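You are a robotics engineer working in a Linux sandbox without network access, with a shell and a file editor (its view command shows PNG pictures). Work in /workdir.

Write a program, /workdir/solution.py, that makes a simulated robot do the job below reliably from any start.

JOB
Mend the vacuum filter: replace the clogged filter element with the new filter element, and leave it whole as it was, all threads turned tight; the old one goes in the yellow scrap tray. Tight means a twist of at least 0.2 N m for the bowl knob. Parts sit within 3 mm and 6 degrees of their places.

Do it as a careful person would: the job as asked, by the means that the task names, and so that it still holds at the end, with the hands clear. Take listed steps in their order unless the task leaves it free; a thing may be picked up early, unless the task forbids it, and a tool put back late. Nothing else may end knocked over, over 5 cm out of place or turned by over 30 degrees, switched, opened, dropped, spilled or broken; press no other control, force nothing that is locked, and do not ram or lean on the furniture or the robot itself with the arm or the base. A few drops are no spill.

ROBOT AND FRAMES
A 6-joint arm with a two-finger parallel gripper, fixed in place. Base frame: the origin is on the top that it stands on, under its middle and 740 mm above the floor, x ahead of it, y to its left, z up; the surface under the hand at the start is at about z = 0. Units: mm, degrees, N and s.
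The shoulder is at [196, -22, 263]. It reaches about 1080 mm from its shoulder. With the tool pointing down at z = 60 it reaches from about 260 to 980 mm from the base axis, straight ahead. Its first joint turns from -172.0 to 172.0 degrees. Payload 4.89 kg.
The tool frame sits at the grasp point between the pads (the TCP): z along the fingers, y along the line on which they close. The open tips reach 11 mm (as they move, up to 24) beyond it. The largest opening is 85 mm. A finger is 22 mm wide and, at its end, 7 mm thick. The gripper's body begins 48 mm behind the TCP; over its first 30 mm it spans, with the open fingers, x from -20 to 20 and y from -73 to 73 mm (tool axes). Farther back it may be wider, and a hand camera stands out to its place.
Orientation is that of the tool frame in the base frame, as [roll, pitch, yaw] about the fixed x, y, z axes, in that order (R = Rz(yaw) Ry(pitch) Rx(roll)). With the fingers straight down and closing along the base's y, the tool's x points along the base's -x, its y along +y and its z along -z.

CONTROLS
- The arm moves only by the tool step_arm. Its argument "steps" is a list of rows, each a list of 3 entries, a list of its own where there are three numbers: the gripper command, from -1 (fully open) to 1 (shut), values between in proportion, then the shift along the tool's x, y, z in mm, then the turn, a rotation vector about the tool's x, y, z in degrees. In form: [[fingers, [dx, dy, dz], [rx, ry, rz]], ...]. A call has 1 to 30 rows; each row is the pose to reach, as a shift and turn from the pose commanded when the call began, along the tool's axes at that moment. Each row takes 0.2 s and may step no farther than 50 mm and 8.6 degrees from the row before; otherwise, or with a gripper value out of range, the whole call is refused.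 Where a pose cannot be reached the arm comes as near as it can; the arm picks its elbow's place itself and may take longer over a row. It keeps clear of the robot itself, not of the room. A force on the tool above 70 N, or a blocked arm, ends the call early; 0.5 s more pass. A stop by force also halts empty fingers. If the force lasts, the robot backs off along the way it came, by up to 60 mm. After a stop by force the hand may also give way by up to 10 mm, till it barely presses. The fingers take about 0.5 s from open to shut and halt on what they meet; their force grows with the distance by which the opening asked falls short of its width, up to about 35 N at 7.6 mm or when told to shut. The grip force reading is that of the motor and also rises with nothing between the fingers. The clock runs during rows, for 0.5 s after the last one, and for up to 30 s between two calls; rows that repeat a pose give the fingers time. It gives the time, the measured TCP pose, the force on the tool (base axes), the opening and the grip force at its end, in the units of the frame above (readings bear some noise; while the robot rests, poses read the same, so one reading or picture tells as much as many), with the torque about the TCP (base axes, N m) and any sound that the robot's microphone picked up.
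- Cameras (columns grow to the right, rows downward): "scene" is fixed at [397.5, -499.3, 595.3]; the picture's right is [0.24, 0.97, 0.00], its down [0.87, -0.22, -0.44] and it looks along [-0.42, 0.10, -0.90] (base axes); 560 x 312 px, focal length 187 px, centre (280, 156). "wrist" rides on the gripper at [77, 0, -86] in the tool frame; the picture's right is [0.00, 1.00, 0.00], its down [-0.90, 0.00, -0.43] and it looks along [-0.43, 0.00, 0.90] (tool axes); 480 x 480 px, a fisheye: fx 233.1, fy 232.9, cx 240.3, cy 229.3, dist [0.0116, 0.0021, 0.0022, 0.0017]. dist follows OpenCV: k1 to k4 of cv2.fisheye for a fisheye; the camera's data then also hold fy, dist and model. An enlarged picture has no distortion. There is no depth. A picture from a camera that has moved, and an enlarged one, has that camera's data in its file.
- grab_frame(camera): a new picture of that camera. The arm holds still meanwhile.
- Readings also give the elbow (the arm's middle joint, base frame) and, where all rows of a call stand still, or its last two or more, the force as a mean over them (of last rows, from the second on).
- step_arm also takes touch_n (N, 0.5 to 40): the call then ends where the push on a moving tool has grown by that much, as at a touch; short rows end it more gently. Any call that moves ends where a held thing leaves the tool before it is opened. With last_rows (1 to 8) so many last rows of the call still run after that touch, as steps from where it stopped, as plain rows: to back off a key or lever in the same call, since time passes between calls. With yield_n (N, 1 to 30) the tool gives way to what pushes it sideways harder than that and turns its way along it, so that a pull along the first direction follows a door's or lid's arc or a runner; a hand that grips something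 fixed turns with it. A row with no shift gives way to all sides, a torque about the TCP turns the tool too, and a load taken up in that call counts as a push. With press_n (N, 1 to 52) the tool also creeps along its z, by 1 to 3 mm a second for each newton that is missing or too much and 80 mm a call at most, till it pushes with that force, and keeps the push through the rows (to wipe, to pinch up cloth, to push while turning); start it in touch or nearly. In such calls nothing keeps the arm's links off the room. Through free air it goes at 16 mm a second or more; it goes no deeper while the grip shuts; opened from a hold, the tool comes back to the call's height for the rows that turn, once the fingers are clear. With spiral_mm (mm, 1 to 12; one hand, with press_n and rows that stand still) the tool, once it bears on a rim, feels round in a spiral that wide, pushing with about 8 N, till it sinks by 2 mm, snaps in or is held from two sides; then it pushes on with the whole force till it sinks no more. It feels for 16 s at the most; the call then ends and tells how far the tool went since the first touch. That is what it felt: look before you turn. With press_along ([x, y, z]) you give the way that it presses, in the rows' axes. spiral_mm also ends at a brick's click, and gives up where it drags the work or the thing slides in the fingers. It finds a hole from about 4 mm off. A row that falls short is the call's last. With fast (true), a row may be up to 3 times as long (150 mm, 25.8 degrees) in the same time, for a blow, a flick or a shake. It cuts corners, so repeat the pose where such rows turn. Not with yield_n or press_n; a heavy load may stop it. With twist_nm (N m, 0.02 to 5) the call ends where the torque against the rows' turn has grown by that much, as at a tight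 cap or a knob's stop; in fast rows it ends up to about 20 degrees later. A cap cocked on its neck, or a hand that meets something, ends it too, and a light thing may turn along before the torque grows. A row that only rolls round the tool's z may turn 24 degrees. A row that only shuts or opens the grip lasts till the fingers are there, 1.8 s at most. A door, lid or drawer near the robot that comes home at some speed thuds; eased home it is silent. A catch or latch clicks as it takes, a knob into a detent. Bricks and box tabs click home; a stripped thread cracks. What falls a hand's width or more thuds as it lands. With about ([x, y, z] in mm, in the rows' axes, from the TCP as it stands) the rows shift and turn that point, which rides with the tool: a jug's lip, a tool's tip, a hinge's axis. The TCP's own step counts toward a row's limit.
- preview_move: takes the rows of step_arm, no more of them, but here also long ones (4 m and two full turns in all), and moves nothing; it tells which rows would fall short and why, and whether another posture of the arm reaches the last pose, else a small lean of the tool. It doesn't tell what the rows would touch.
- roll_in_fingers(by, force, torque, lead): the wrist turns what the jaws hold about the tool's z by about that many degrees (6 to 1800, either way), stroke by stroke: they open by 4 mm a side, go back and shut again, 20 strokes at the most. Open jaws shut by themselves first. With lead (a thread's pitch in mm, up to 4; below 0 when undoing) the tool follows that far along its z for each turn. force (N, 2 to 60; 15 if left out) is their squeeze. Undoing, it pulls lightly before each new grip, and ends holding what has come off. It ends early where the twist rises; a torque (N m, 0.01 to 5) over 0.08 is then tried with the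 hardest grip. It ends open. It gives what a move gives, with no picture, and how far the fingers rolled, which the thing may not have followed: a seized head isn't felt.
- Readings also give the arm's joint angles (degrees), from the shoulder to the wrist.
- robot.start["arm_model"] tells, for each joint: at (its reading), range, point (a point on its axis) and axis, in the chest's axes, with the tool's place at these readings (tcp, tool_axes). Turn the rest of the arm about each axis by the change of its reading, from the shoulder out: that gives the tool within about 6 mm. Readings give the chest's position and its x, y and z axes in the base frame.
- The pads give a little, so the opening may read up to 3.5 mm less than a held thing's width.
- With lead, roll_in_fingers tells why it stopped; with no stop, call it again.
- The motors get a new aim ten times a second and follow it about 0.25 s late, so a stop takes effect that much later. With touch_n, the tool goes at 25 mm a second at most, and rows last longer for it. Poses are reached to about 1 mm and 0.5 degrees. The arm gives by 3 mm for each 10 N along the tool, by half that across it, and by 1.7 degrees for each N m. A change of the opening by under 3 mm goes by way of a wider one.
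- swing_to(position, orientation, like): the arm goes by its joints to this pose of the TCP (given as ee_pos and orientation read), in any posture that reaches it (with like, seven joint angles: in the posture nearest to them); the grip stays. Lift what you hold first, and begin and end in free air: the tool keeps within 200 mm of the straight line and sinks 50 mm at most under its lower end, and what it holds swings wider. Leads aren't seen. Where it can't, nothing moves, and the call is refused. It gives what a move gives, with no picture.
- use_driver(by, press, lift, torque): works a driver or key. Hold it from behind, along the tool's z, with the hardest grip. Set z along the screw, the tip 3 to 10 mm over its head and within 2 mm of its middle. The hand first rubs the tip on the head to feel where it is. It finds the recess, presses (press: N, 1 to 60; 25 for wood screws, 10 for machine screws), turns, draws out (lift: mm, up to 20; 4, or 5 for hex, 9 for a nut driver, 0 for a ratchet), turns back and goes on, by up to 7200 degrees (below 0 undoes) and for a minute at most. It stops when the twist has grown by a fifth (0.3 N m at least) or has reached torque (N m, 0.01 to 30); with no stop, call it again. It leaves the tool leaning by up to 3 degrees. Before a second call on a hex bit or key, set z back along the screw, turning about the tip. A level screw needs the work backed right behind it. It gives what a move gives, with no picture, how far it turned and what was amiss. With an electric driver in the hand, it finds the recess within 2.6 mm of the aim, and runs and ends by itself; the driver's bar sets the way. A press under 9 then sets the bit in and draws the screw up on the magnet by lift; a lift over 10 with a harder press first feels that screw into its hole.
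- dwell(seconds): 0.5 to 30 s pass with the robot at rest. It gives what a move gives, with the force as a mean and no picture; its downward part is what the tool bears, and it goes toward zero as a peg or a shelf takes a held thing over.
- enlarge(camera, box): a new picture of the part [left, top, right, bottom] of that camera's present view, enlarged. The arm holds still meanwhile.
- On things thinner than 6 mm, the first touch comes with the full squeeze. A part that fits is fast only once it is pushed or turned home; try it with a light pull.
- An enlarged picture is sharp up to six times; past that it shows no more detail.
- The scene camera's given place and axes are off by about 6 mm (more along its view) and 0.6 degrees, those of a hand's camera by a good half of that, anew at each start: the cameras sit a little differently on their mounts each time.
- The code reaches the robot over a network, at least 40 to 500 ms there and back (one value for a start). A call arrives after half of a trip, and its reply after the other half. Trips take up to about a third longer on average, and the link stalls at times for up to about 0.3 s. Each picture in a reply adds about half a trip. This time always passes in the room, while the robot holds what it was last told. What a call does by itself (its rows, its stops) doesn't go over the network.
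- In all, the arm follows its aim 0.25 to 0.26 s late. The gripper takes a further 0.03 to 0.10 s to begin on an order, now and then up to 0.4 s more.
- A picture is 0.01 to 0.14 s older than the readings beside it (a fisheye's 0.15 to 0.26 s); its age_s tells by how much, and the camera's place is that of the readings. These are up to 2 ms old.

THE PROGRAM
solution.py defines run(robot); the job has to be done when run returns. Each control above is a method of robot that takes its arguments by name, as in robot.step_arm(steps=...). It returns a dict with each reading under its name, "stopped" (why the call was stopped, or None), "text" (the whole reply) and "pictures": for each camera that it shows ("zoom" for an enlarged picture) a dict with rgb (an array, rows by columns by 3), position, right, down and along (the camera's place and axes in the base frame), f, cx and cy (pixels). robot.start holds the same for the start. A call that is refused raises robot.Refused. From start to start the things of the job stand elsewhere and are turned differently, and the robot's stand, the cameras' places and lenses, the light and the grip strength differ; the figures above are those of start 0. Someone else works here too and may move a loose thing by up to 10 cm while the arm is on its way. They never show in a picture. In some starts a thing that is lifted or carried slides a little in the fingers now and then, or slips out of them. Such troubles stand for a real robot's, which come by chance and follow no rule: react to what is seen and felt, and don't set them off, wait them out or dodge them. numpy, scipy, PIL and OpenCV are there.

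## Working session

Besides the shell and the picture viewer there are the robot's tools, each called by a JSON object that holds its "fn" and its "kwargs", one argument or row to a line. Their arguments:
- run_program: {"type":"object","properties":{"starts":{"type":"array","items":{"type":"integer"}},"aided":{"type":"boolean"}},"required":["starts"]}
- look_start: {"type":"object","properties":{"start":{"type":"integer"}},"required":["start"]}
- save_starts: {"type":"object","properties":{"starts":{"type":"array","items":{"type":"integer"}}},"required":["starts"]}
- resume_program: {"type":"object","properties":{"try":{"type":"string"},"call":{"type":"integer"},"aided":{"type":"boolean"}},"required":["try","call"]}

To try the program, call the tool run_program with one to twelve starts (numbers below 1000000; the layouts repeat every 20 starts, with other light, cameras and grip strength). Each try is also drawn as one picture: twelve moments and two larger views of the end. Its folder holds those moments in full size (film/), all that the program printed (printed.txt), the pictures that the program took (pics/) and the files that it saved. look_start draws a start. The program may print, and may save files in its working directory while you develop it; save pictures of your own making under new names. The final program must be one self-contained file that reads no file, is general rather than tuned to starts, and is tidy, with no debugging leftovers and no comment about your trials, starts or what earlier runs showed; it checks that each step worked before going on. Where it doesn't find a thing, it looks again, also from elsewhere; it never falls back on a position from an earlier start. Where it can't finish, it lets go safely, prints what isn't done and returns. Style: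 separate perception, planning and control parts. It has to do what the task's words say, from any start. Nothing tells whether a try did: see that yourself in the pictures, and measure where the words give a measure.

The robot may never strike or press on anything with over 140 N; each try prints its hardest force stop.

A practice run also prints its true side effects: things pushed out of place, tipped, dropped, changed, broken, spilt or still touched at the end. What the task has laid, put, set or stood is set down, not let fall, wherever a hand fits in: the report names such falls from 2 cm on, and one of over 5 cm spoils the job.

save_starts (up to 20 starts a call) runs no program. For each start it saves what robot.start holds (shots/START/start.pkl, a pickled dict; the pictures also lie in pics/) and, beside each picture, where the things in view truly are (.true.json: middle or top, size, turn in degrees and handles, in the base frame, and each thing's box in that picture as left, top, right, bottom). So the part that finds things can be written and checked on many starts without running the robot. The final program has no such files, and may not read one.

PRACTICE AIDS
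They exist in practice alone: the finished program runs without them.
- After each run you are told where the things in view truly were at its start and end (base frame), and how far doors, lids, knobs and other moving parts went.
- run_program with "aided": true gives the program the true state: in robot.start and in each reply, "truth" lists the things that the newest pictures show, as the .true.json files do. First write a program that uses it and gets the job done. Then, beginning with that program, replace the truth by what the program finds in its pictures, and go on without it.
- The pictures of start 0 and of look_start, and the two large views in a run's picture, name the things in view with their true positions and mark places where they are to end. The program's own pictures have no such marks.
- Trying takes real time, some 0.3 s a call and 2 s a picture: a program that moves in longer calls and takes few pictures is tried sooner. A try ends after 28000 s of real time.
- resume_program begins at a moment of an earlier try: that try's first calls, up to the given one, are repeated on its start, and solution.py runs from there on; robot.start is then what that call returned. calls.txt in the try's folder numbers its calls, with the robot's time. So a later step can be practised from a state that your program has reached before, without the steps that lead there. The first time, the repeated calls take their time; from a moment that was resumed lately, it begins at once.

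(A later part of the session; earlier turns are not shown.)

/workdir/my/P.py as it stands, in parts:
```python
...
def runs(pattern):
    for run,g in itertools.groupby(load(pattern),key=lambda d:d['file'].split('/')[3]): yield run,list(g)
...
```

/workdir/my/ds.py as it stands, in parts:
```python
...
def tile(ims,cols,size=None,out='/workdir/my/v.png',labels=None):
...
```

```bash
cd /workdir; cat src/d_see.py
```

```text
# ======================================================================================
# Perception: pictures
# ======================================================================================

def log_colours(rgb, blur):
    logs = np.log(cv2.GaussianBlur(rgb.astype(np.float32), (0, 0), blur) + 6.0)
    return np.dstack([logs[..., 0] - logs[..., 1], logs[..., 2] - logs[..., 1], logs.mean(axis=2)])


def mat_colour(rgb):
    """Colour of the green bench mat, the reference that takes out the light's cast."""
    colours = log_colours(rgb, 1.0).reshape(-1, 3)
    green = (np.abs(colours - [-0.33, -0.17, 4.5]) < [0.19, 0.19, 1.0]).all(axis=1)
    return np.median(colours[green], axis=0) if green.mean() > 0.02 else None


def sample(image, pixels):
    """Interpolated values of an image at an array of pixel positions; zero outside."""
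    flat = np.float32(pixels).reshape(-1, 2)
    padded = np.vstack([flat, np.zeros((-len(flat) % 1024, 2), np.float32)]).reshape(-1, 1024, 2)
    values = cv2.remap(image, padded, None, cv2.INTER_LINEAR)
    return values.reshape(-1, *image.shape[2:])[:len(flat)].reshape(*pixels.shape[:-1], *image.shape[2:])


def camera_axes(picture):
    return turn(rotvec_of(np.stack([picture["right"], picture["down"], picture["along"]], axis=1)))


class Lens:
    """Place and projection of a camera."""

    def __init__(self, picture, eye, axes):
        self.eye, self.axes = np.array(eye, float), axes
        self.focal = np.array([picture["f"], picture.get("fy", picture["f"])], float)
        self.middle = np.array([picture["cx"], picture["cy"]], float) - 0.5
        self.bend = picture["dist"] if picture.get("model") == "fisheye" else None
        self.size = np.array(picture["rgb"].shape[1::-1])

    def project(self, points):
        local = (np.asarray(points, float) - self.eye) @ self.axes
        if self.bend is None:
            return self.middle + self.focal * local[..., :2] / np.maximum(local[..., 2:], 1e-3)
        off = np.hypot(local[..., :1], local[..., 1:2]) + 1e-9
        angle = np.arctan2(off, local[..., 2:])
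        bent = angle * np.polyval([*self.bend[::-1], 1.0], angle ** 2)
        return self.middle + self.focal * bent * local[..., :2] / off

    def scale(self, point):
        """Pixels per mm at a point."""
        return float(self.focal[0] / np.linalg.norm(point - self.eye))

    def shows(self, pixels, margin=2.0):
        return ((pixels > margin) & (pixels < self.size - 1 - margin)).all(axis=-1)


class View(Lens):
    """A picture, with its colours and edges."""

    EDGE_CHANNELS = np.float32([[0.33, 0.34, 0.33], [2.0, -2.0, 0.0], [0.0, -3.0, 3.0]])

    def __init__(self, picture, eye, axes, mat):
        super().__init__(picture, eye, axes)
        self.rgb, self.mat = picture["rgb"], np.float32(mat)
        self.colours = log_colours(self.rgb, 0.8) - self.mat
        self._edges = {}

    def edges(self, blur):
        """Structure tensor of the colour steps, as a share of the brightness round them."""
        blur = round(max(blur, 1.0) * 2.0) / 2.0
        if blur not in self._edges:
            balanced = self.rgb * np.exp(-np.float32([self.mat[0], 0.0, self.mat[1]]))
            smooth = cv2.GaussianBlur(balanced @ self.EDGE_CHANNELS.T, (0, 0), blur)
            gain = 2.5 * np.hypot(blur, 1.2) / (cv2.GaussianBlur(smooth[..., 0], (0, 0), 12.0) + 6.0)
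            dy, dx = (slope * gain[..., None] for slope in np.gradient(smooth, axis=(0, 1)))
            self._edges[blur] = np.float32(np.dstack([(dx * dx).sum(2), (dx * dy).sum(2), (dy * dy).sum(2)]))
        return self._edges[blur]

    def steps(self, pixels, normals, blur):
        """Height of the colour step along the normals, and at right angles to them."""
        xx, xy, yy = np.moveaxis(sample(self.edges(blur), pixels), -1, 0)
        nx, ny = np.float32(normals[..., 0]), np.float32(normals[..., 1])
        across = np.maximum(xx * nx * nx + 2.0 * xy * nx * ny + yy * ny * ny, 0.0)
        return np.sqrt(across), np.sqrt(np.maximum(xx + yy - across, 0.0))


# ======================================================================================
# Perception: matching a part's shape to pictures
# ======================================================================================

def disc_points(pose, radius, count):
    """Points spread evenly over a disc round a pose's centre, square to its axis."""
    index = np.arange(count) + 0.5
    return pose.centre + (radius * np.sqrt(index / count) * heading(137.5 * index)).T @ pose.axes[:, :2].T


def first_hits(part, eye, rays):
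    """Where rays in the part's own axes meet it: distance, and the colour found there."""
    nearest = np.full(len(rays), np.inf)
    colours = np.full(len(rays), None, object)
    flat = np.maximum((rays[:, :2] ** 2).sum(1), 1e-12)
    closest = -(rays[:, :2] @ eye[:2]) / flat
    climb = np.where(np.abs(rays[:, 2]) < 1e-9, 1e-9, rays[:, 2])
    for drum in part.drums:
        inside = closest ** 2 - (eye[:2] @ eye[:2] - drum.radius ** 2) / flat
        half = np.sqrt(np.maximum(inside, 0.0))
        ends = np.sort([(drum.bottom - eye[2]) / climb, (drum.top - eye[2]) / climb], axis=0)
        enter, leave = np.maximum(closest - half, ends[0]), np.minimum(closest + half, ends[1])
        hit = (inside > 0.0) & (enter < leave) & (enter < nearest)
        nearest[hit] = enter[hit]
        colours[hit] = np.where(ends[0] > closest - half, drum.face, drum.side)[hit]
    return nearest, colours


def outline(part, pose, eye, spacing):
    """Points and directions of the edges that a part shows to an eye."""
    axes, foot = pose.axes, pose.centre - pose.axis * part.height / 2.0
    eye = axes.T @ (eye - foot)
    points, tangents = [], []
    for radius, z in part.rims:
        c, s = heading(np.linspace(0.0, 360.0, max(10, int(6.3 * radius / spacing)), endpoint=False))
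        points.append(np.stack([radius * c, radius * s, np.full_like(c, z)], axis=1))
        tangents.append(np.stack([-s, c, np.zeros_like(c)], axis=1))
    for drum in part.drums:
        if np.hypot(*eye[:2]) > 1.3 * drum.radius and drum.top - drum.bottom > 5.0:
            half = np.degrees(np.arccos(drum.radius / np.hypot(*eye[:2])))
            heights = np.arange(drum.bottom + spacing / 2.0, drum.top, spacing)
            for angle in (bearing(eye) - half, bearing(eye) + half):
                points.append(np.array([at(drum.radius * heading(angle), z) for z in heights]).reshape(-1, 3))
                tangents.append(np.tile(UP, (len(heights), 1)))
    points, tangents = np.vstack(points), np.vstack(tangents)
    ranges = np.linalg.norm(points - eye, axis=1)
    seen = part.clear | (first_hits(part, eye, (points - eye) / ranges[:, None])[0] > ranges - 0.7)
    return foot + points[seen] @ axes.T, tangents[seen] @ axes.T


def surface(part, pose, eye):
    """Points spread over the visible surface, grouped by their colour."""
    axes, foot = pose.axes, pose.centre - pose.axis * part.height / 2.0
    eye = axes.T @ (eye - foot)
    sight = Pose(UP * part.height / 2.0, UP * part.height / 2.0 - eye)
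    sight.axis = sight.axis / np.linalg.norm(sight.axis)
    reach = np.hypot(part.radius, part.height / 2.0)
    rays = disc_points(sight, reach, 110) - eye
    ranges, colours = first_hits(part, eye, rays)
    hit = np.isfinite(ranges)
    points, colours = eye + rays[hit] * ranges[hit, None], colours[hit]
    solid = np.hypot(points[:, 0], points[:, 1]) > part.bore
    return {colour: foot + points[solid & (colours == colour)] @ axes.T for colour in set(colours[solid])}


def edge_normals(view, points, tangents):
    along = view.project(points + 0.1 * tangents) - view.project(points)
    length = np.linalg.norm(along, axis=1, keepdims=True) + 1e-9
    return along[:, ::-1] * [-1.0, 1.0] / length, length[:, 0] / (0.1 * view.scale(points.mean(0)))


def shifted_pixels(view, points, shifts):
    """Pixels of the points under each of many small shifts."""
    base = view.project(points)
    slopes = np.stack([view.project(points + step) - base for step in np.eye(3)])
    return np.float32(base + np.tensordot(shifts, slopes, 1))


def likeness(view, part, pose, shifts=np.zeros((1, 3)), slack=0.5, hidden=None):
    """How well edges and colours in the view agree with a pose (0 to 1), for each shift."""
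    points, tangents = outline(part, pose, view.eye, max(2.0, part.radius / 5.0))
    if hidden:
        keep = ~hidden(points)
        points, tangents = points[keep], tangents[keep]
    normals, lengths = edge_normals(view, points, tangents)
    across, along = view.steps(shifted_pixels(view, points, shifts), normals, slack * view.scale(pose.centre))
    faintest = 0.05 if part.clear else 0.12
    edges = (np.maximum(across - along, 0.0) / (across + faintest)) @ lengths / lengths.sum()
    fits, weights = [], []
    for colour, spots in surface(part, pose, view.eye).items():
        spots = spots[~hidden(spots)] if hidden else spots
        if len(spots):
            fits.append(colour.fit(sample(view.colours, shifted_pixels(view, spots, shifts))).mean(axis=1))
            weights.append(np.sqrt(len(spots)))
    return edges * np.average(np.array(fits) + 0.1, axis=0, weights=weights) / 1.1 if fits else 0.0 * edges


def edge_offsets(view, part, pose, reach, hidden=None):
    """Outline points, their normals in the picture, and how far off the nearest edge lies."""
    points, tangents = outline(part, pose, view.eye, 1.2)
    normals, lengths = edge_normals(view, points, tangents)
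    scale = view.scale(pose.centre)
    pixels = view.project(points)
    offsets = np.linspace(-1.0, 1.0, 25) * max(reach * scale, 2.0)
    across, along = view.steps(pixels[:, None] + offsets[:, None] * normals[:, None], normals[:, None],
                               0.25 * scale)
    strength = np.maximum(across - along, 0.0)
    peak = (across[:, 1:-1] >= across[:, :-2]) & (across[:, 1:-1] > across[:, 2:])
    merit = strength / (strength + 0.1) * np.exp(-0.7 * (offsets / offsets[-1]) ** 2)
    best = (merit[:, 1:-1] * peak).argmax(axis=1) + 1
    rows = np.arange(len(points))
    left, middle, right = (across[rows, best + i] for i in (-1, 0, 1))
    fine = np.clip(0.5 * (left - right) / np.minimum(left - 2.0 * middle + right, -1e-9), -0.5, 0.5)
    weights = merit[rows, best] * peak[rows, best - 1] * lengths * view.shows(pixels)
    if hidden:
        weights = weights * ~hidden(points)
    return points, normals / scale, (offsets[best] + fine * (offsets[1] - offsets[0])) / scale, weights


def refine(views, part, prior, give=(5.0, 5.0, 1.5), sway=2.0, reach=2.5, hidden=None):
    """Fit a pose to the edges. Give (mm) and sway (degrees) tell how far the prior may be off."""
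    pose, total = Pose(prior.centre, prior.axis), np.zeros(6)
    stiffness = np.diag(1.0 / np.r_[give, np.radians(np.broadcast_to(sway, 3))] ** 2)
    for search in np.geomspace(reach, 0.8, 6):
        normal, pull = stiffness.copy(), -stiffness @ total
        for view in views:
            points, normals, offsets, weights = edge_offsets(view, part, pose, search, hidden)
            moves = [*np.eye(3), *(np.cross(axis, points - pose.centre) for axis in np.eye(3))]
            base = view.project(points)
            slopes = np.stack([((view.project(points + 0.01 * move) - base) * normals).sum(1) / 0.01
                               for move in moves], axis=1)
            noise = 0.5 + 2.0 / view.scale(pose.centre)
            weights = weights / (1.0 + (offsets / (0.4 * search)) ** 2) / noise ** 2
            normal += slopes.T @ (slopes * weights[:, None])
            pull += slopes.T @ (offsets * weights)
        total += np.linalg.solve(normal, pull)
        pose = Pose(prior.centre + total[:3], turn(np.degrees(total[3:])) @ prior.axis)
    pose.score = float(np.mean([likeness(view, part, pose, hidden=hidden)[0] for view in views]))
    return pose


def best_shift(view, part, pose, shifts, slack, hidden=None):
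    scores = likeness(view, part, pose, shifts, slack, hidden)
    return Pose(pose.centre + shifts[scores.argmax()], pose.axis, float(scores.max()))


def resting_poses(part, xy, floor, tilt):
    around = 180 if tilt == 90.0 and (part.reversible or part.clear) else 360
    for direction in range(0, around, 12 if tilt == 90.0 else 45) if tilt % 180.0 else [0.0]:
        c, s = heading(tilt)
        yield Pose(at(xy, floor + part.depth_below_centre(tilt)), at(s * heading(direction), c))


def closed_end_first(views, part, pose):
    """Point a clear bowl's axis at its closed end: two walls tint the view more than one."""
    evidence = 0.0
    for view in views:
        for sign in (1.0, -1.0):
            end, other = (pose.centre + side * (part.height / 2.0 - 1.0) * pose.axis for side in (sign, -sign))
            rays = disc_points(Pose(end, pose.axis), 0.8 * part.radius, 150) - view.eye
            beyond = view.eye + rays * ((other - view.eye) @ pose.axis / (rays @ pose.axis))[:, None]
            rays = rays[np.linalg.norm(beyond - other, axis=1) > part.radius]
            if len(rays):
                tint = np.median(sample(view.colours, view.project(view.eye + rays))[:, 1])
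                area = np.sum(np.abs(rays @ pose.axis) / np.linalg.norm(rays, axis=1))
                evidence += sign * area * np.clip(tint - 0.107, -0.025, 0.025)
    return Pose(pose.centre, pose.axis if evidence >= 0.0 else -pose.axis, pose.score)


def recognise(views, part, xy, floor, span, tilts=None, give=1.5):
    """Best pose of a part that rests at about the given height within span of xy."""
    step = max(min(part.radius / 8.0, 2.5), 0.6)
    ticks = np.arange(-round(span / step), round(span / step) + 1) * step
    shifts = np.array([(x, y, 0.0) for x in ticks for y in ticks if np.hypot(x, y) <= span + 1.0])
    found = []
    for tilt in tilts or [t for t in part.rests if t <= 90.0 or not (part.reversible or part.clear)]:
        guesses = [best_shift(views[-1], part, pose, shifts, 0.5 * step)
                   for pose in resting_poses(part, xy, floor, tilt)]
        for guess in sorted(guesses, key=lambda pose: -pose.score)[:3]:
            if part.clear and not tilts:
                guess = closed_end_first(views, part, guess)
            sway = (2.0, 2.0, 20.0) if tilt % 180.0 else 1.0
            found.append(refine(views, part, guess, (5.0, 5.0, give), sway, reach=1.0 + step))
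    return max(found, key=lambda pose: pose.score)


def recognise_held(view, part, expected, tcp, axes, gap):
    """Pose of a part between the fingers, which may have slid or turned along the pads."""
    def hidden(points):
        sight = points[:, None] + np.linspace(0.0, 0.4, 14)[:, None] * (view.eye - points)[:, None]
        x, y, z = np.moveaxis((sight - tcp) @ axes, -1, 0)
        return ((np.abs(x) < 13.0) & (np.abs(y) > gap / 2.0 - 1.0) & (z < tip_reach(gap) + 1.0)).any(axis=1)

    shifts = np.array([axes @ [x, 0.0, z] for x in np.arange(-8.0, 8.1, 1.0) for z in np.arange(-6.0, 16.1, 1.5)])
    give = 0.5 + 4.0 * np.sqrt(np.maximum(1.0 - axes[:, 1] ** 2, 0.0))
    found = []
    for swing in (0.0, -7.0, 7.0, -15.0, 15.0):
        turned = Pose(expected.centre, turn(swing * axes[:, 1]) @ expected.axis)
        guess = best_shift(view, part, turned, shifts, 0.6, hidden)
        found.append(refine([view], part, guess, give, 0.5 + 2.0 * np.abs(axes[:, 1]), 1.8, hidden))
        found[-1].score -= 0.002 * abs(swing)
    return max(found, key=lambda pose: pose.score)


def solve_mount(sightings, height):
    """Correction of the hand camera's mount, from several sightings of one fixed point.

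    Each sighting is an uncorrected lens and the place where that lens saw the point.
    """
    def misses(values):
        result = [values[:3] / 3.0, values[3:6] / 0.3]
        for lens, seen in sightings:
            local = lens.axes.T @ (seen - lens.eye)
            miss = lens.eye + lens.axes @ (values[:3] + turn(values[3:6]) @ local) - at(values[6:], height)
            ray = (seen - lens.eye) / np.linalg.norm(local)
            result.append((miss - 0.92 * (miss @ ray) * ray) / (np.linalg.norm(local) / 1000.0))
        return np.concatenate(result)

    start = np.r_[np.zeros(6), np.mean([seen[:2] for _, seen in sightings], axis=0)]
    values = optimize.least_squares(misses, start, loss="soft_l1", f_scale=2.0).x
    return values[:6], values[6:], float(np.abs(misses(values)[6:]).max())
```

```bash
cd /workdir; cat src/e_arm.py; cat my/dev.py
```

```text
# ======================================================================================
# Control: the arm
# ======================================================================================

class Trouble(Exception):
    """A step did not work out."""


class Dropped(Trouble):
    """The fingers no longer hold the part."""


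class Kinematics:
    """Joint geometry, from the arm model that the robot reports."""

    def __init__(self, start):
        self.model = start["arm_model"]
        self.chest = np.array(start["chest position"], float)
        points = np.array(self.model["point"], float)
        self.pivot = points[0, :2] + self.chest[:2]
        self.side = abs((points[6] - points[0]) @ np.array(self.model["axis"][1], float))

    def forward(self, joints):
        position = np.array(self.model["tcp"], float)
        axes = np.array(self.model["tool_axes"], float).T
        for i in reversed(range(len(joints))):
            step = turn(np.array(self.model["axis"][i]) * (joints[i] - self.model["at"][i]))
            position = step @ (position - self.model["point"][i]) + self.model["point"][i]
            axes = step @ axes
        return position + self.chest, turn(rotvec_of(axes))

    def polar(self, xy):
        """First joint's angle and forward reach that put an upright tool over xy."""
        dx, dy = xy[0] - self.pivot[0], xy[1] - self.pivot[1]
        reach = np.sqrt(np.maximum(dx ** 2 + dy ** 2 - self.side ** 2, 1.0))
        return np.degrees(np.arctan2(dy, dx) - np.arctan2(self.side, reach)), reach

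    def cartesian(self, swivel, reach):
        return self.pivot + reach * heading(swivel) + self.side * heading(swivel + 90.0)

    def roll(self, xy, yaw):
        """Last joint's angle for a tool over xy with its camera towards yaw."""
        return float(wrap(self.polar(xy)[0] + 180.0 - yaw))

    def yaw(self, xy, roll=0.0):
        return float(self.polar(xy)[0] + 180.0 - roll)


class Arm:
    """Moves in base coordinates, on top of the robot's tool-relative rows."""

    MAX_ROWS = 30
    MAX_GAP = 85.0

    def __init__(self, robot):
        self.robot = robot
        self.kin = Kinematics(robot.start)
        self.state = robot.start
        self.aim, self.aim_axes = self.position, self.axes
        self.fingers = -1.0
        self.holding = False

    @property
    def position(self):
        return np.array(self.state["ee_pos"], float)

    @property
    def axes(self):
        return Rotation.from_euler("xyz", self.state["orientation"], degrees=True).as_matrix()

    @property
    def gap(self):
        return float(self.state["finger_gap"])

    @property
    def joints(self):
        return np.array(self.state["joint angles"], float)

    @property
    def force(self):
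        return np.array(self.state.get("mean force", self.state["force"]), float)

    @property
    def stopped(self):
        """True if the last call ended before its last row was done."""
        return bool(self.state["stopped"]) or "stopped in row" in self.state["text"]

    def call(self, name, **arguments):
        self.state = getattr(self.robot, name)(**arguments)
        return self.state

    def adopt_measured_pose(self):
        self.aim, self.aim_axes = self.position, self.axes

    def rows(self, poses):
        return [[self.fingers, (self.aim_axes.T @ (position - self.aim)).tolist(),
                 rotvec_of(self.aim_axes.T @ axes).tolist()] for position, axes in poses]

    def follow(self, poses, **options):
        """Run through the poses. True if the last one was reached without a stop."""
        for first in range(0, len(poses), self.MAX_ROWS):
            chunk = poses[first:first + self.MAX_ROWS]
            origin = self.aim
            self.call("step_arm", steps=self.rows(chunk), **options)
            self.aim, self.aim_axes = chunk[-1]
            if self.stopped:
                self._resume_from(origin)
                return False
            if np.linalg.norm(self.force) < 2.5:
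                if np.linalg.norm(self.position - self.aim) > 8.0:
                    self.adopt_measured_pose()
                    return False
                self._blend_in_reading()
        return True

    def _resume_from(self, origin):
        """Work out where the commanded pose was left by a stop."""
        if "on the row's line" not in self.state["text"]:
            self.adopt_measured_pose()
            return
        line = self.aim - origin
        share = (self.position - origin) @ line / max(line @ line, 1e-9)
        self.aim = origin + share * line
        if (np.linalg.norm(self.aim - self.position) > 4.0
                or np.linalg.norm(rotvec_of(self.aim_axes.T @ self.axes)) > 1.5):
            self.adopt_measured_pose()

    def _blend_in_reading(self):
        """The commanded pose is not reported; keep its estimate tied to the readings."""
        self.aim = self.aim + 0.35 * (self.position - self.aim)
        self.aim_axes = self.aim_axes @ turn(0.35 * rotvec_of(self.aim_axes.T @ self.axes))

    def line_poses(self, position, axes=None, step=30.0):
        axes = self.aim_axes if axes is None else axes
        shift, spin = position - self.aim, rotvec_of(self.aim_axes.T @ axes)
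        count = int(max(1, np.ceil(np.linalg.norm(shift) / step), np.ceil(np.linalg.norm(spin) / 8.0)))
        return [(self.aim + shift * i / count, self.aim_axes @ turn(spin * i / count))
                for i in range(1, count + 1)]

    def line(self, position, axes=None, step=30.0, **options):
        return self.follow(self.line_poses(position, axes, step), **options)

    def arc_poses(self, position, yaw, lean=0.0, step=40.0):
        """A path round the base that keeps the last joint away from its stops."""
        old_yaw, old_lean = yaw_and_lean(self.aim_axes)
        ends = np.array([[*self.kin.polar(p), p[2], self.kin.roll(p, y), tilt]
                         for p, y, tilt in ((self.aim, old_yaw, old_lean), (position, yaw, lean))])
        change = np.abs(ends[1] - ends[0])
        length = np.linalg.norm([np.radians(change[0]) * (ends[:, 1].max() + 50.0), change[1], change[2]])
        spin = abs((ends[1] - ends[0]) @ [1, 0, 0, -1, 0])
        count = int(max(1, np.ceil(length / step), np.ceil(np.hypot(spin, change[4]) / 7.5)))
        poses = []
        for swivel, reach, z, roll, tilt in np.linspace(ends[0], ends[1], count + 1)[1:]:
            poses.append((at(self.kin.cartesian(swivel, reach), z), tool_down(swivel + 180.0 - roll, tilt)))
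        poses[-1] = (np.array(position, float), tool_down(yaw, lean))
        return poses

    def arc(self, position, yaw, lean=0.0, step=40.0):
        return self.follow(self.arc_poses(position, yaw, lean, step))

    def can_reach(self, poses):
        """Ask the robot whether it could run through the poses from where it is."""
        picks = np.unique(np.linspace(0, len(poses) - 1, self.MAX_ROWS).round().astype(int))
        try:
            reply = self.robot.preview_move(steps=self.rows([poses[i] for i in picks]))
        except self.robot.Refused:
            return False
        return "fall short" not in reply["text"]

    def set_gap(self, gap):
        """Choose the opening that the next rows will ask for."""
        self.fingers = float(np.clip(1.0 - 2.0 * gap / self.MAX_GAP, -1.0, 1.0))

    def grip(self, gap):
        self.set_gap(gap)
        self.call("step_arm", steps=[[self.fingers, [0.0, 0.0, 0.0], [0.0, 0.0, 0.0]]])

    def unfold(self):
        """From a backward-folded posture, swing clear of the mast and over the top."""
        if self.joints[1] > -60.0:
            return
        swivel, shoulder, _, elbow = self.joints[:4]
        clear = min(swivel, 20.0)
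        route = [((swivel + clear) / 2.0, shoulder + 4.0, elbow), (clear, -80.0, 82.0),
                 (clear, -48.0, 82.0), (clear - 10.0, -20.0, 100.0), (clear - 45.0, -12.0, 105.0)]
        for swivel, shoulder, elbow in route:
            joints = [swivel, shoulder, 0.0, elbow, shoulder + elbow, 90.0, max(swivel, 0.0)]
            position, axes = self.kin.forward(joints)
            angles = Rotation.from_matrix(axes).as_euler("xyz", degrees=True)
            try:
                self.call("swing_to", position=position.tolist(), orientation=angles.tolist(),
                          like=[float(j) for j in joints])
            except self.robot.Refused:
                continue
        self.adopt_measured_pose()
        if self.joints[1] < -60.0:
            raise Trouble("the arm could not be unfolded")


import pickle as _pk
def log(*a):
    with open('log.txt','a') as f: print(*a,file=f)
class Spy:
    """development only: logs calls, keeps labelled pictures"""
    def __init__(s, robot, verbose=True):
        s._r=robot; s.start=robot.start; s.Refused=robot.Refused; s.n=0; s.T={}; s.last=robot.start; s.tag=''; s.verbose=verbose
        s._truth(robot.start)
    def _truth(s,o):
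        s.now={t['name']:t for t in (o.get('truth') or [])}
        s.T.update(s.now)
    def __getattr__(s,name):
        def f(**k):
            o=getattr(s._r,name)(**k); s.n+=1
            s._truth(o)
            if 'ee_pos' in o:
                s.last=o
                skip=('time','ee_pos','orientation','force','ft_torque','finger_gap','grip_force','joint','chest','elbow','mean force')
                ex=' | '.join(l for l in o['text'].split('\n') if not l.startswith(skip))
                ex=ex.replace("the force on the tool changed by as much as was asked; the commanded pose now lies on the row's line, as far along as the tool got",'TOUCH')
                kk={a:b for a,b in k.items() if a not in('steps','position','orientation','like')}
                if s.verbose: log(f"  #{s.n} {o['time']} {name if name!='step_arm' else len(k['steps'])} {kk or ''} p{o['ee_pos']} o{o['orientation']} F{o.get('mean force',o['force'])} Tz{o['ft_torque'][2]} gap{o['finger_gap']} j7 {o['joint angles'][6]} {ex}")
            for c,p in o.get('pictures',{}).items():
                _pk.dump(dict(pic=p,cam=c,truth=dict(s.T),now=list(s.now),tag=s.tag,pos=s.last['ee_pos'],ori=s.last['orientation'],gap=s.last['finger_gap']),open(f'd{s.n:03d}_{s.tag}.pkl','wb'))
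            return o
        return f
```

```bash
cd /workdir; cat my/proto.py; cat my/P.py; cat my/ds.py; cat my/lg.sh
```

```text
@dataclass(frozen=True)
class Part:
    name: str
    height: float
    width: float
    neck: float
    hold: float
    seat: float

KNOB = Part("bowl knob", 18, 34, 34, 3, 128)
RING = Part("sealing ring", 12, 26, 26, 2, 116)
BOWL = Part("filter bowl", 76, 57, 57, 48, 40)
BAFFLE = Part("baffle plate", 15, 44, 18, 6.5, 96)
OLD = Part("clogged filter element", 56, 40, 40, 41, 40)
NEW = Part("new filter element", 56, 40, 40, 41, 40)

def _proj(pic,P):
    P=np.atleast_2d(np.array(P,float))-pic['position']
    x,y,z=P@pic['right'],P@pic['down'],P@pic['along']
    r=np.hypot(x,y)+1e-9; t=np.arctan2(r,z); k=pic['dist']
    td=t*(1+k[0]*t**2+k[1]*t**4+k[2]*t**6+k[3]*t**8)
    return np.stack([pic['cx']+pic['f']*td*x/r,pic['cy']+pic['fy']*td*y/r],1)[0]

def boxdist(t,xy,shift=0):
    c=np.array(t['centre'][:2]); u=heading(t['yaw']); v=heading(t['yaw']+90); d=np.array(xy)-c
    return np.hypot(max(abs(d@u)-t['size'][0]/2,0),max(abs(d@v)-t['size'][1]/2,0))

class Job:
    def __init__(s,robot):
        s.r=Spy(robot); s.a=Arm(s.r); s.w0=robot.start['pictures']['wrist']; s.R0=s.a.axes; s.p0=s.a.position
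        s.place={}; s.off=None; s.held=None
    def zoom(s,P,rad,tag):
        a=s.a; w0=s.w0; w=dict(w0); Q=a.axes@s.R0.T
        w['position']=a.position+Q@(w0['position']-s.p0)
        for k in('right','down','along'): w[k]=Q@w0[k]
        u,v=_proj(w,P); h=max(40,233*np.arctan(rad/np.linalg.norm(np.array(P)-w['position'])))
        s.r.tag=tag; s.r.enlarge(camera='wrist',box=[int(u-h),int(v-h),int(u+h),int(v+h)])
    def wide(s,tag):
        s.r.tag=tag; s.r.grab_frame(camera='wrist')
    def tr(s,part,show=True):
        t=s.r.T[part.name]
        if show: log('   truth',part.name,t['centre'],'tilt',t['tilt'],'yaw',t['yaw'],t['foot_top_z'],'' if part.name in s.r.now else 'STALE')
        return t
    def best_yaw(s,xy,part=None):
        k=s.a.kin; best=None
        obst=[(s.f,30,146)]+[(p,q.width/2,q.height) for q,p in s.place.items() if q is not part]
        for roll in range(-120,121,15):
            yaw=k.yaw(xy,roll); pts=[xy+90*heading(yaw),xy+65*heading(yaw+90),xy-65*heading(yaw+90)]
            c=min([distance(p,o)-r for p in pts for o,r,h in obst if h>50 and distance(o,xy)>5]+[60])
            c=min(c,boxdist(s.r.T['filter leaflet'],pts[0])+30)
            sc=c-abs(roll)*.1
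            if best is None or sc>best[0]: best=(sc,yaw)
        return best[1]
    def spot(s):
        k=s.a.kin; T=s.r.T; best=None
        for x in range(-260,261,20):
            for y in range(-260,261,20):
                xy=s.f+[x,y]; sw,re_=k.polar(xy)
                if sw<-101 or not 320<re_<750 or xy[0]>540: continue
                if distance(xy,s.f)<135: continue
                if any(boxdist(T[n],xy)<m for n,m in(('filter head',60),('scrap tray',60),('filter leaflet',70),('filter parts tray',45)) if n in T): continue
                if any(distance(xy,p)<90 for p in s.place.values()): continue
                sc=-distance(xy,s.f)
                if best is None or sc>best[0]: best=(sc,xy)
        return best[1]
    def tcp_z(s,part,foot): return foot+part.hold+tip_reach(part.neck)
    def grasp(s,part,xy,foot,yaw,lean=0):
        a=s.a; R=tool_down(yaw,lean); tips=at(xy,foot+part.hold+(3 if lean else 0)); goal=tips-R[:,2]*tip_reach(part.neck)
        if lean: goal=goal-R[:,2]*0+at(-heading(yaw)*12*np.tan(np.radians(lean)),0)
        a.set_gap(min(85,part.neck+22))
        top=max(foot+part.height+30,goal[2]+10)
        if a.aim[2]>top+1: a.line(at(goal,top),R,step=20)
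        else: a.line(at(goal,a.aim[2]),R,step=20)
        if not a.line(goal,R,step=5,touch_n=5): raise Trouble('touch on the way down')
        a.grip(0)
        if abs(a.gap-part.neck+.7)>3: raise Trouble(f'gap {a.gap}')
        d=a.axes.T@(at(xy,foot)-a.position)
        if not lean: d[1]=0
        s.off=d; s.held=part; s.g0=a.gap; s.place.pop(part,None)
        s.zoom(at(xy,foot+part.height),45,'h0_'+part.name.split()[-1]+part.name[0]); s.tr(part)
    def check(s):
        if s.a.gap<s.held.neck-5: raise Dropped(s.held.name)
    def foot(s): return s.a.position+s.a.axes@s.off
    def tcp_for(s,foot,R): return foot-R@s.off
    def lift(s,z):
        a=s.a; R=a.aim_axes; p=s.tcp_for(at(s.foot(),z),R)
        a.line(at(a.aim,a.aim[2]+10),step=5); s.check()
        a.line(at(a.aim,p[2]),step=15); s.check()
    def inhand(s,tag):
        part=s.held; s.zoom(s.foot()+UP*part.height,45,tag+'_'+part.name.split()[-1]+part.name[0]); t=s.tr(part)
        e=s.a.axes.T@(np.array(t['centre'])-(s.foot()+UP*part.height/2)); log('   in-hand error (tool)',np.round(e,1),'tilt',t['tilt'])
        return e
    def setdown(s,xy,floor,yaw,lean=0):
        a=s.a; part=s.held; R=tool_down(yaw,lean)
        a.arc(s.tcp_for(at(xy,s.foot()[2]),R),yaw,lean,step=30); s.check()
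        a.line(s.tcp_for(at(xy,floor+45),R),R,step=20); s.check()
        e=s.inhand('h2')
        if np.linalg.norm(e)>1.5: s.off=s.off+e
        a.line(s.tcp_for(at(xy,floor+10),R),R,step=10); s.check()
        a.line(s.tcp_for(at(xy,floor-8),R),R,step=3,touch_n=3); log('   foot at',np.round(s.foot(),1))
        s.place[part]=s.foot()[:2]
        a.grip(min(85,part.neck+20)); s.held=None
        a.line(at(a.aim,a.aim[2]+30),step=10); a.set_gap(85); a.line(at(a.aim,200),step=30)
        s.wide('after_'+part.name.split()[-1]+part.name[0]); s.tr(part)
    def take_off(s,part):
        a=s.a; yaw=a.kin.yaw(s.f,0); a.set_gap(85)
        a.arc(at(s.f,200),yaw); a.line(at(s.f,184),step=8); s.zoom(at(s.f,144),45,'s_'+part.name.split()[-1]+part.name[0])
        s.grasp(part,s.f,part.seat,yaw); s.lift(160); s.inhand('h1')
    def fetch(s,part):
        a=s.a; xy=s.place[part]; a.set_gap(85); k=a.kin
        for i in range(4):
            sw,re_=k.polar(xy); v=k.cartesian(max(sw,-102),max(re_,280)); yaw=s.best_yaw(xy,part)
            a.arc(at(v,200),yaw); s.wide('over_'+part.name.split()[-1]+part.name[0]); t=s.tr(part)
            if t['tilt']>10: raise Trouble('lying')
            xy=np.array(t['centre'][:2]); foot=t['foot_top_z'][0]; s.place[part]=xy; yaw=s.best_yaw(xy,part)
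            lean=0
            if not a.can_reach(a.arc_poses(at(xy,200),yaw)+[(at(xy,z),tool_down(yaw)) for z in(150,100,s.tcp_z(part,foot))]):
                ok=False
                for lean in (8,14,20,26):
                    for dy in (0,30,-30,60):
                        for sg in(1,-1):
                            yaw=k.polar(xy)[0]+90+dy+(0 if sg>0 else 180); R=tool_down(yaw,sg*lean)
                            if abs(k.roll(xy,yaw))>140: continue
                            if a.can_reach(a.arc_poses(at(xy,170),yaw,sg*lean)+[(at(xy,z),R) for z in(130,100,s.tcp_z(part,foot))]): ok=True; break
                        if ok: break
                    if ok: break
                lean*=sg; log('   lean',lean,yaw,ok)
            a.arc(at(xy,170),yaw,lean); a.line(at(xy,foot+part.height+40),step=20)
            s.zoom(at(xy,foot+part.height),50,'close_'+part.name.split()[-1]+part.name[0]); t=s.tr(part)
            if part.name not in s.r.now or distance(t['centre'],xy)>3: log('   MOVED'); a.line(at(a.aim,200)); continue
            try: s.grasp(part,xy,foot,yaw,lean)
            except Trouble as e:
                log('   grasp failed',e); a.grip(85); a.line(at(a.aim,200)); continue
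            s.lift(160); s.inhand('h1')
            if lean:
                xy=s.spot(); s.setdown(xy,0,k.yaw(xy,k.roll(a.aim,yaw)),lean); continue
            return
        raise Trouble('no grasp')
    def insert(s,part):
        a=s.a; yaw=a.kin.yaw(s.f,0); R=tool_down(yaw)
        a.arc(s.tcp_for(at(s.f,160),R),yaw,step=30); s.check()
        e=s.inhand('h3')
        if np.linalg.norm(e)>1.5: s.off=s.off+e
        seat=part.seat if part is not KNOB else 136
        a.line(s.tcp_for(at(s.f,150),R),R,step=4); log('   xy error',np.round(s.foot()[:2]-s.f,1))
        for i in range(4):
            a.line(s.tcp_for(at(s.f,seat-6),R),R,step=4,touch_n=4); s.check(); log('   foot at',np.round(s.foot()-at(s.f,0),1))
            if s.foot()[2]<seat+2: break
            s.inhand('stuck')
            a.follow([(a.aim,a.aim_axes)]*3,press_n=10,spiral_mm=4); a.adopt_measured_pose(); log('   foot at',np.round(s.foot()-at(s.f,0),1))
            if s.foot()[2]<seat+2: break
        else: raise Trouble('stuck')
        s.inhand('in')
        if part is KNOB: return
        a.line(at(a.aim,a.aim[2]-3),step=1,touch_n=8); log('   pushed: foot at',np.round(s.foot()-at(s.f,0),1))
        a.grip(min(85,part.neck+20)); s.held=None
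        a.line(at(s.f,184),R,step=15); a.set_gap(85); a.grip(85); s.zoom(at(s.f,130),50,'on_'+part.name.split()[-1]+part.name[0]); s.tr(part)
        a.line(at(s.f,200))
    def go(s):
        a=s.a; r=s.r; a.unfold(); k=a.kin
        tray=np.array(r.T['yellow scrap tray']['top'][:2]); sw=max(k.polar(tray)[0],-100)
        xy=k.cartesian(sw,480); a.arc(at(xy,400),k.yaw(xy)); s.wide('survey0')
        s.f=np.array(r.T['filter head']['centre'][:2]); yaw=k.yaw(s.f)
        a.arc(at(s.f,330),yaw); s.wide('survey1'); s.place[NEW]=np.array(s.tr(NEW)['centre'][:2])
        a.line(at(s.f,200)); s.grasp(KNOB,s.f,128,yaw)
        for i in range(6):
            o=a.call('roll_in_fingers',by=-1800,lead=-1.25,force=25,**(dict(torque=1.0) if i==0 else {}))
            if 'come off' in o['text']: break
        else: raise Trouble('knob stays')
        a.adopt_measured_pose(); a.fingers=1.; a.grip(0); s.zoom(at(s.f,154),45,'off_knob'); t=s.tr(KNOB)
        s.off=a.axes.T@(at(s.f,t['foot_top_z'][0])-a.position); log('   off',s.off)
        s.lift(160); s.inhand('h1')
        xy=s.spot(); s.setdown(xy,0,s.best_yaw(xy))
        for part in(RING,BOWL,BAFFLE):
            s.take_off(part); xy=s.spot(); s.setdown(xy,0,s.best_yaw(xy))
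        s.take_off(OLD); s.wide('tray'); t=r.T['yellow scrap tray']; xy=np.array(t['top'][:2])
        sw,re_=k.polar(xy)
        s.setdown(xy,4,s.best_yaw(xy)); s.place.pop(OLD)
        for part in(NEW,BAFFLE,BOWL,RING,KNOB):
            s.fetch(part); s.insert(part)
        for i in range(6):
            o=a.call('roll_in_fingers',by=1800,lead=1.25,force=25,torque=0.4)
            s.zoom(at(s.f,146),45,'screw'); t=s.tr(KNOB)
            if t['foot_top_z'][0]<129 and 'twist' in o['text']: break
        a.adopt_measured_pose(); a.grip(70); a.line(at(a.aim,260),step=15); s.wide('end')
def run(robot):
    j=Job(robot)
    try: j.go()
    except Exception as e:
        import traceback; log(traceback.format_exc()); print('FAILED',repr(e))
        try:
            j.r.dwell(seconds=2); j.wide('fail'); j.r.tag='failscene'; j.r.grab_frame(camera='scene')
            for p in(KNOB,RING,BOWL,BAFFLE,OLD,NEW): j.tr(p)
        except Exception: pass
"""dev: load the source modules into one namespace, plus dataset helpers"""
import sys,glob,time,itertools
sys.path.insert(0,'/workdir/my')
from ds import load,tile
exec(compile(''.join(open(f).read() for f in sorted(glob.glob('/workdir/src/*.py'))),'/workdir/my/all.py','exec'))
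open('/workdir/my/all.py','w').write(''.join(open(f).read() for f in sorted(glob.glob('/workdir/src/*.py'))))
np.set_printoptions(precision=2,suppress=True,linewidth=200)
KEY={'knobb':(KNOB,'bowl knob'),'rings':(RING,'sealing ring'),'bowlf':(BOWL,'filter bowl'),'plateb':(BAFFLE,'baffle plate'),'elementc':(OLD_ELEMENT,'clogged filter element'),'elementn':(NEW_ELEMENT,'new filter element')}
def runs(pattern):
    for run,g in itertools.groupby(load(pattern),key=lambda d:d['file'].split('/')[3]): yield run,list(g)
def draw(view,part,pose,col=(255,255,0),im=None):
    im=view.rgb.copy() if im is None else im
    P,_=outline(part,pose,view.eye,1.5)
    for u,v in view.project(P): cv2.circle(im,(int(round(u*4)),int(round(v*4))),3,col,-1,shift=2)
    return im
C0=turn(rotvec_of(np.array([[0,1,0],[-.9033,0,-.4291],[-.4291,0,.9033]]).T)); E0=np.array([76.76,0,-86.43])
def mkview(d,mat,m=np.zeros(6)):
    R=Rotation.from_euler('xyz',d['ori'],degrees=True).as_matrix()
    return View(d['pic'],d['pos']+R@(E0+C0@m[:3]),R@C0@turn(m[3:]),mat)
def calib(g,verbose=False):
    mat=mat_colour(g[0]['pic']['rgb']); S=[]
    for d in g:
        if not d['tag'].startswith('cal'): continue
        v=mkview(d,mat); c=np.array(d['truth']['bowl knob']['centre'])
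        p=recognise([v],KNOB,c[:2],128,12,[0.],give=5.)
        p=refine([v],KNOB,standing(KNOB,p.centre,p.centre[2]-9),(3,3,5),.2,reach=1.5)
        S.append((v,p.centre))
    if not S: return mat,None,None,None
    m,xy,worst=solve_mount(S,137.)
    r=[]
    for v,seen in S:
        local=v.axes.T@(seen-v.eye); miss=v.eye+v.axes@(m[:3]+turn(m[3:])@local)-at(xy,137); ray=(seen-v.eye)/np.linalg.norm(local)
        r.append([*(v.axes.T@(miss-(miss@ray)*ray))[:2],miss@ray])
    return mat,m,xy-c[:2],np.array(r)
import glob,pickle,re,numpy as np,cv2
def load(pattern):
    out=[]
    for f in sorted(glob.glob('/workdir/runs/'+pattern),key=lambda f:(f.split('/')[3][:3],int(re.search(r'start(\d+)',f).group(1)),f)):
        d=pickle.load(open(f,'rb')); d['file']=f; d['start']=int(re.search(r'start(\d+)',f).group(1)); out.append(d)
    return out
def tile(ims,cols,size=None,out='/workdir/my/v.png',labels=None):
    if size: ims=[cv2.resize(i,(size,int(size*i.shape[0]/i.shape[1])),interpolation=cv2.INTER_AREA) for i in ims]
    h=max(i.shape[0] for i in ims);w=max(i.shape[1] for i in ims)
    W=np.zeros((h*((len(ims)+cols-1)//cols),w*cols,3),np.uint8)
    for k,i in enumerate(ims):
        i=np.ascontiguousarray(i)
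        if labels: cv2.putText(i,str(labels[k]),(3,13),0,.45,(255,255,0),1)
        W[(k//cols)*h:(k//cols)*h+i.shape[0],(k%cols)*w:(k%cols)*w+i.shape[1]]=i
    cv2.imwrite(out,W[...,::-1])
#!/bin/bash
# compact log
grep -v "^  #[0-9]* [0-9.]* [0-9]*  p" $1/log.txt | grep -v "enlarge\|grab_frame" | cut -c1-330 | sed 's/o\[[^]]*\] //; s/; the commanded pose is now the measured one//'
```

View /workdir/start0/pics/000_scene.png

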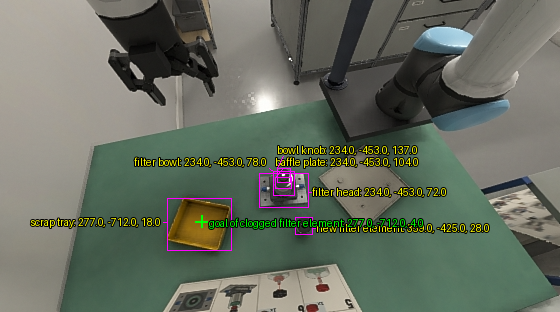

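```bash
cd /workdir; ls runs; ls runs/011_start0 runs/012_start* | head -60; cat > my/t.py <<'E'
from P import *
ims=[];lab=[]
for run,g in runs('01[12]_start*/d*survey*.pkl'):
    print(run,[ (d['tag'],np.round(d['pos']).tolist()) for d in g])
    ims.append(g[0]['pic']['rgb']); lab.append(run)
tile(ims[:20],5,380,labels=lab)
E
cd my; python3 t.py
```

```text
002_start1
003_start0
004_start0
005_start0
006_start0
007_start0
007_start11
009_start0
009_start11
010_start0
011_start0
011_start1
011_start10
011_start11
011_start2
011_start24
011_start3
011_start5
011_start6
011_start7
011_start8
011_start9
012_start12
012_start13
012_start14
012_start17
012_start18
012_start19
012_start35
012_start36
013_start0
013_start2
013_start7
014_start1
014_start5
014_start6
014_start9
015_start1
runs/011_start0:
calls.txt
d002_survey0.pkl
d004_survey1.pkl
d006_survey2.pkl
d008_survey3.pkl
d010_cal0.pkl
d012_cal1.pkl
d014_cal2.pkl
d016_cal3.pkl
d018_cal4.pkl
d021_elem.pkl
film
film.png
pics
printed.txt
solution.py

runs/012_start12:
calls.txt
d002_survey0.pkl
d004_survey1.pkl
d006_survey2.pkl
d008_survey3.pkl
d010_cal0.pkl
d012_cal1.pkl
d014_cal2.pkl
d016_cal3.pkl
d018_cal4.pkl
d021_elem.pkl
film
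film.png
log.txt
pics
printed.txt
solution.py

runs/012_start13:
calls.txt
d002_survey0.pkl
d004_survey1.pkl
d006_survey2.pkl
d008_survey3.pkl
d010_cal0.pkl
d012_cal1.pkl
d014_cal2.pkl
d016_cal3.pkl
d018_cal4.pkl
d021_elem.pkl
film
film.png
log.txt
pics
printed.txt
solution.py

runs/012_start14:
calls.txt
d002_survey0.pkl
d004_survey1.pkl
011_start0 [('survey0', [248.0, -460.0, 401.0]), ('survey1', [357.0, -326.0, 399.0]), ('survey2', [234.0, -454.0, 400.0]), ('survey3', [234.0, -453.0, 400.0])]
011_start1 [('survey0', [515.0, 204.0, 399.0]), ('survey1', [371.0, 312.0, 400.0]), ('survey2', [522.0, 104.0, 399.0]), ('survey3', [525.0, 103.0, 400.0])]
011_start2 [('survey0', [517.0, -198.0, 399.0]), ('survey1', [499.0, -25.0, 404.0]), ('survey2', [437.0, -278.0, 399.0]), ('survey3', [435.0, -279.0, 399.0])]
011_start3 [('survey0', [262.0, -454.0, 399.0]), ('survey1', [365.0, -317.0, 400.0]), ('survey2', [246.0, -531.0, 401.0]), ('survey3', [246.0, -532.0, 400.0])]
011_start5 [('survey0', [197.0, -478.0, 397.0]), ('survey1', [318.0, -356.0, 400.0]), ('survey2', [115.0, -481.0, 400.0]), ('survey3', [116.0, -480.0, 400.0])]
011_start6 [('survey0', [501.0, -231.0, 401.0]), ('survey1', [497.0, -56.0, 400.0]), ('survey2', [470.0, -245.0, 400.0]), ('survey3', [471.0, -244.0, 400.0])]
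011_start7 [('survey0', [260.0, -456.0, 399.0]), ('survey1', [363.0, -318.0, 400.0]), ('survey2', [197.0, -519.0, 400.0]), ('survey3', [196.0, -518.0, 400.0])]
011_start8 [('survey0', [200.0, -479.0, 399.0]), ('survey1', [319.0, -353.0, 401.0]), ('survey2', [185.0, -517.0, 398.0]), ('survey3', [186.0, -517.0, 400.0])]
011_start9 [('survey0', [236.0, -466.0, 400.0]), ('survey1', [348.0, -332.0, 400.0]), ('survey2', [275.0, -457.0, 400.0]), ('survey3', [275.0, -457.0, 400.0])]
011_start10 [('survey0', [220.0, -472.0, 400.0]), ('survey1', [337.0, -344.0, 399.0]), ('survey2', [272.0, -526.0, 401.0]), ('survey3', [271.0, -525.0, 400.0])]
011_start11 [('survey0', [216.0, -472.0, 399.0]), ('survey1', [333.0, -346.0, 399.0]), ('survey2', [110.0, -523.0, 398.0]), ('survey3', [111.0, -525.0, 400.0])]
011_start24 [('survey0', [162.0, -485.0, 397.0]), ('survey1', [294.0, -374.0, 399.0]), ('survey2', [98.0, -478.0, 398.0]), ('survey3', [99.0, -476.0, 399.0])]
012_start12 [('survey0', [162.0, -488.0, 400.0]), ('survey1', [293.0, -374.0, 399.0]), ('survey2', [111.0, -524.0, 401.0]), ('survey3', [111.0, -525.0, 400.0])]
012_start13 [('survey0', [473.0, -280.0, 401.0]), ('survey1', [487.0, -104.0, 399.0]), ('survey2', [360.0, -372.0, 401.0]), ('survey3', [360.0, -372.0, 400.0])]
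012_start14 [('survey0', [202.0, -478.0, 400.0]), ('survey1', [324.0, -353.0, 399.0]), ('survey2', [230.0, -496.0, 401.0]), ('survey3', [231.0, -496.0, 400.0])]
012_start17 [('survey0', [189.0, -481.0, 400.0]), ('survey1', [312.0, -360.0, 399.0]), ('survey2', [153.0, -504.0, 400.0]), ('survey3', [153.0, -504.0, 400.0])]
012_start18 [('survey0', [196.0, -479.0, 400.0]), ('survey1', [318.0, -356.0, 398.0]), ('survey2', [431.0, -149.0, 401.0]), ('survey3', [428.0, -150.0, 400.0])]
012_start19 [('survey0', [164.0, -489.0, 403.0]), ('survey1', [295.0, -374.0, 402.0]), ('survey2', [151.0, -531.0, 400.0]), ('survey3', [150.0, -532.0, 400.0])]
012_start35 [('survey0', [215.0, -472.0, 400.0]), ('survey1', [332.0, -346.0, 399.0]), ('survey2', [163.0, -522.0, 400.0]), ('survey3', [163.0, -521.0, 399.0])]
012_start36 [('survey0', [310.0, 430.0, 400.0]), ('survey1', [136.0, 434.0, 398.0]), ('survey2', [214.0, 593.0, 402.0]), ('survey3', [215.0, 594.0, 400.0])]
```

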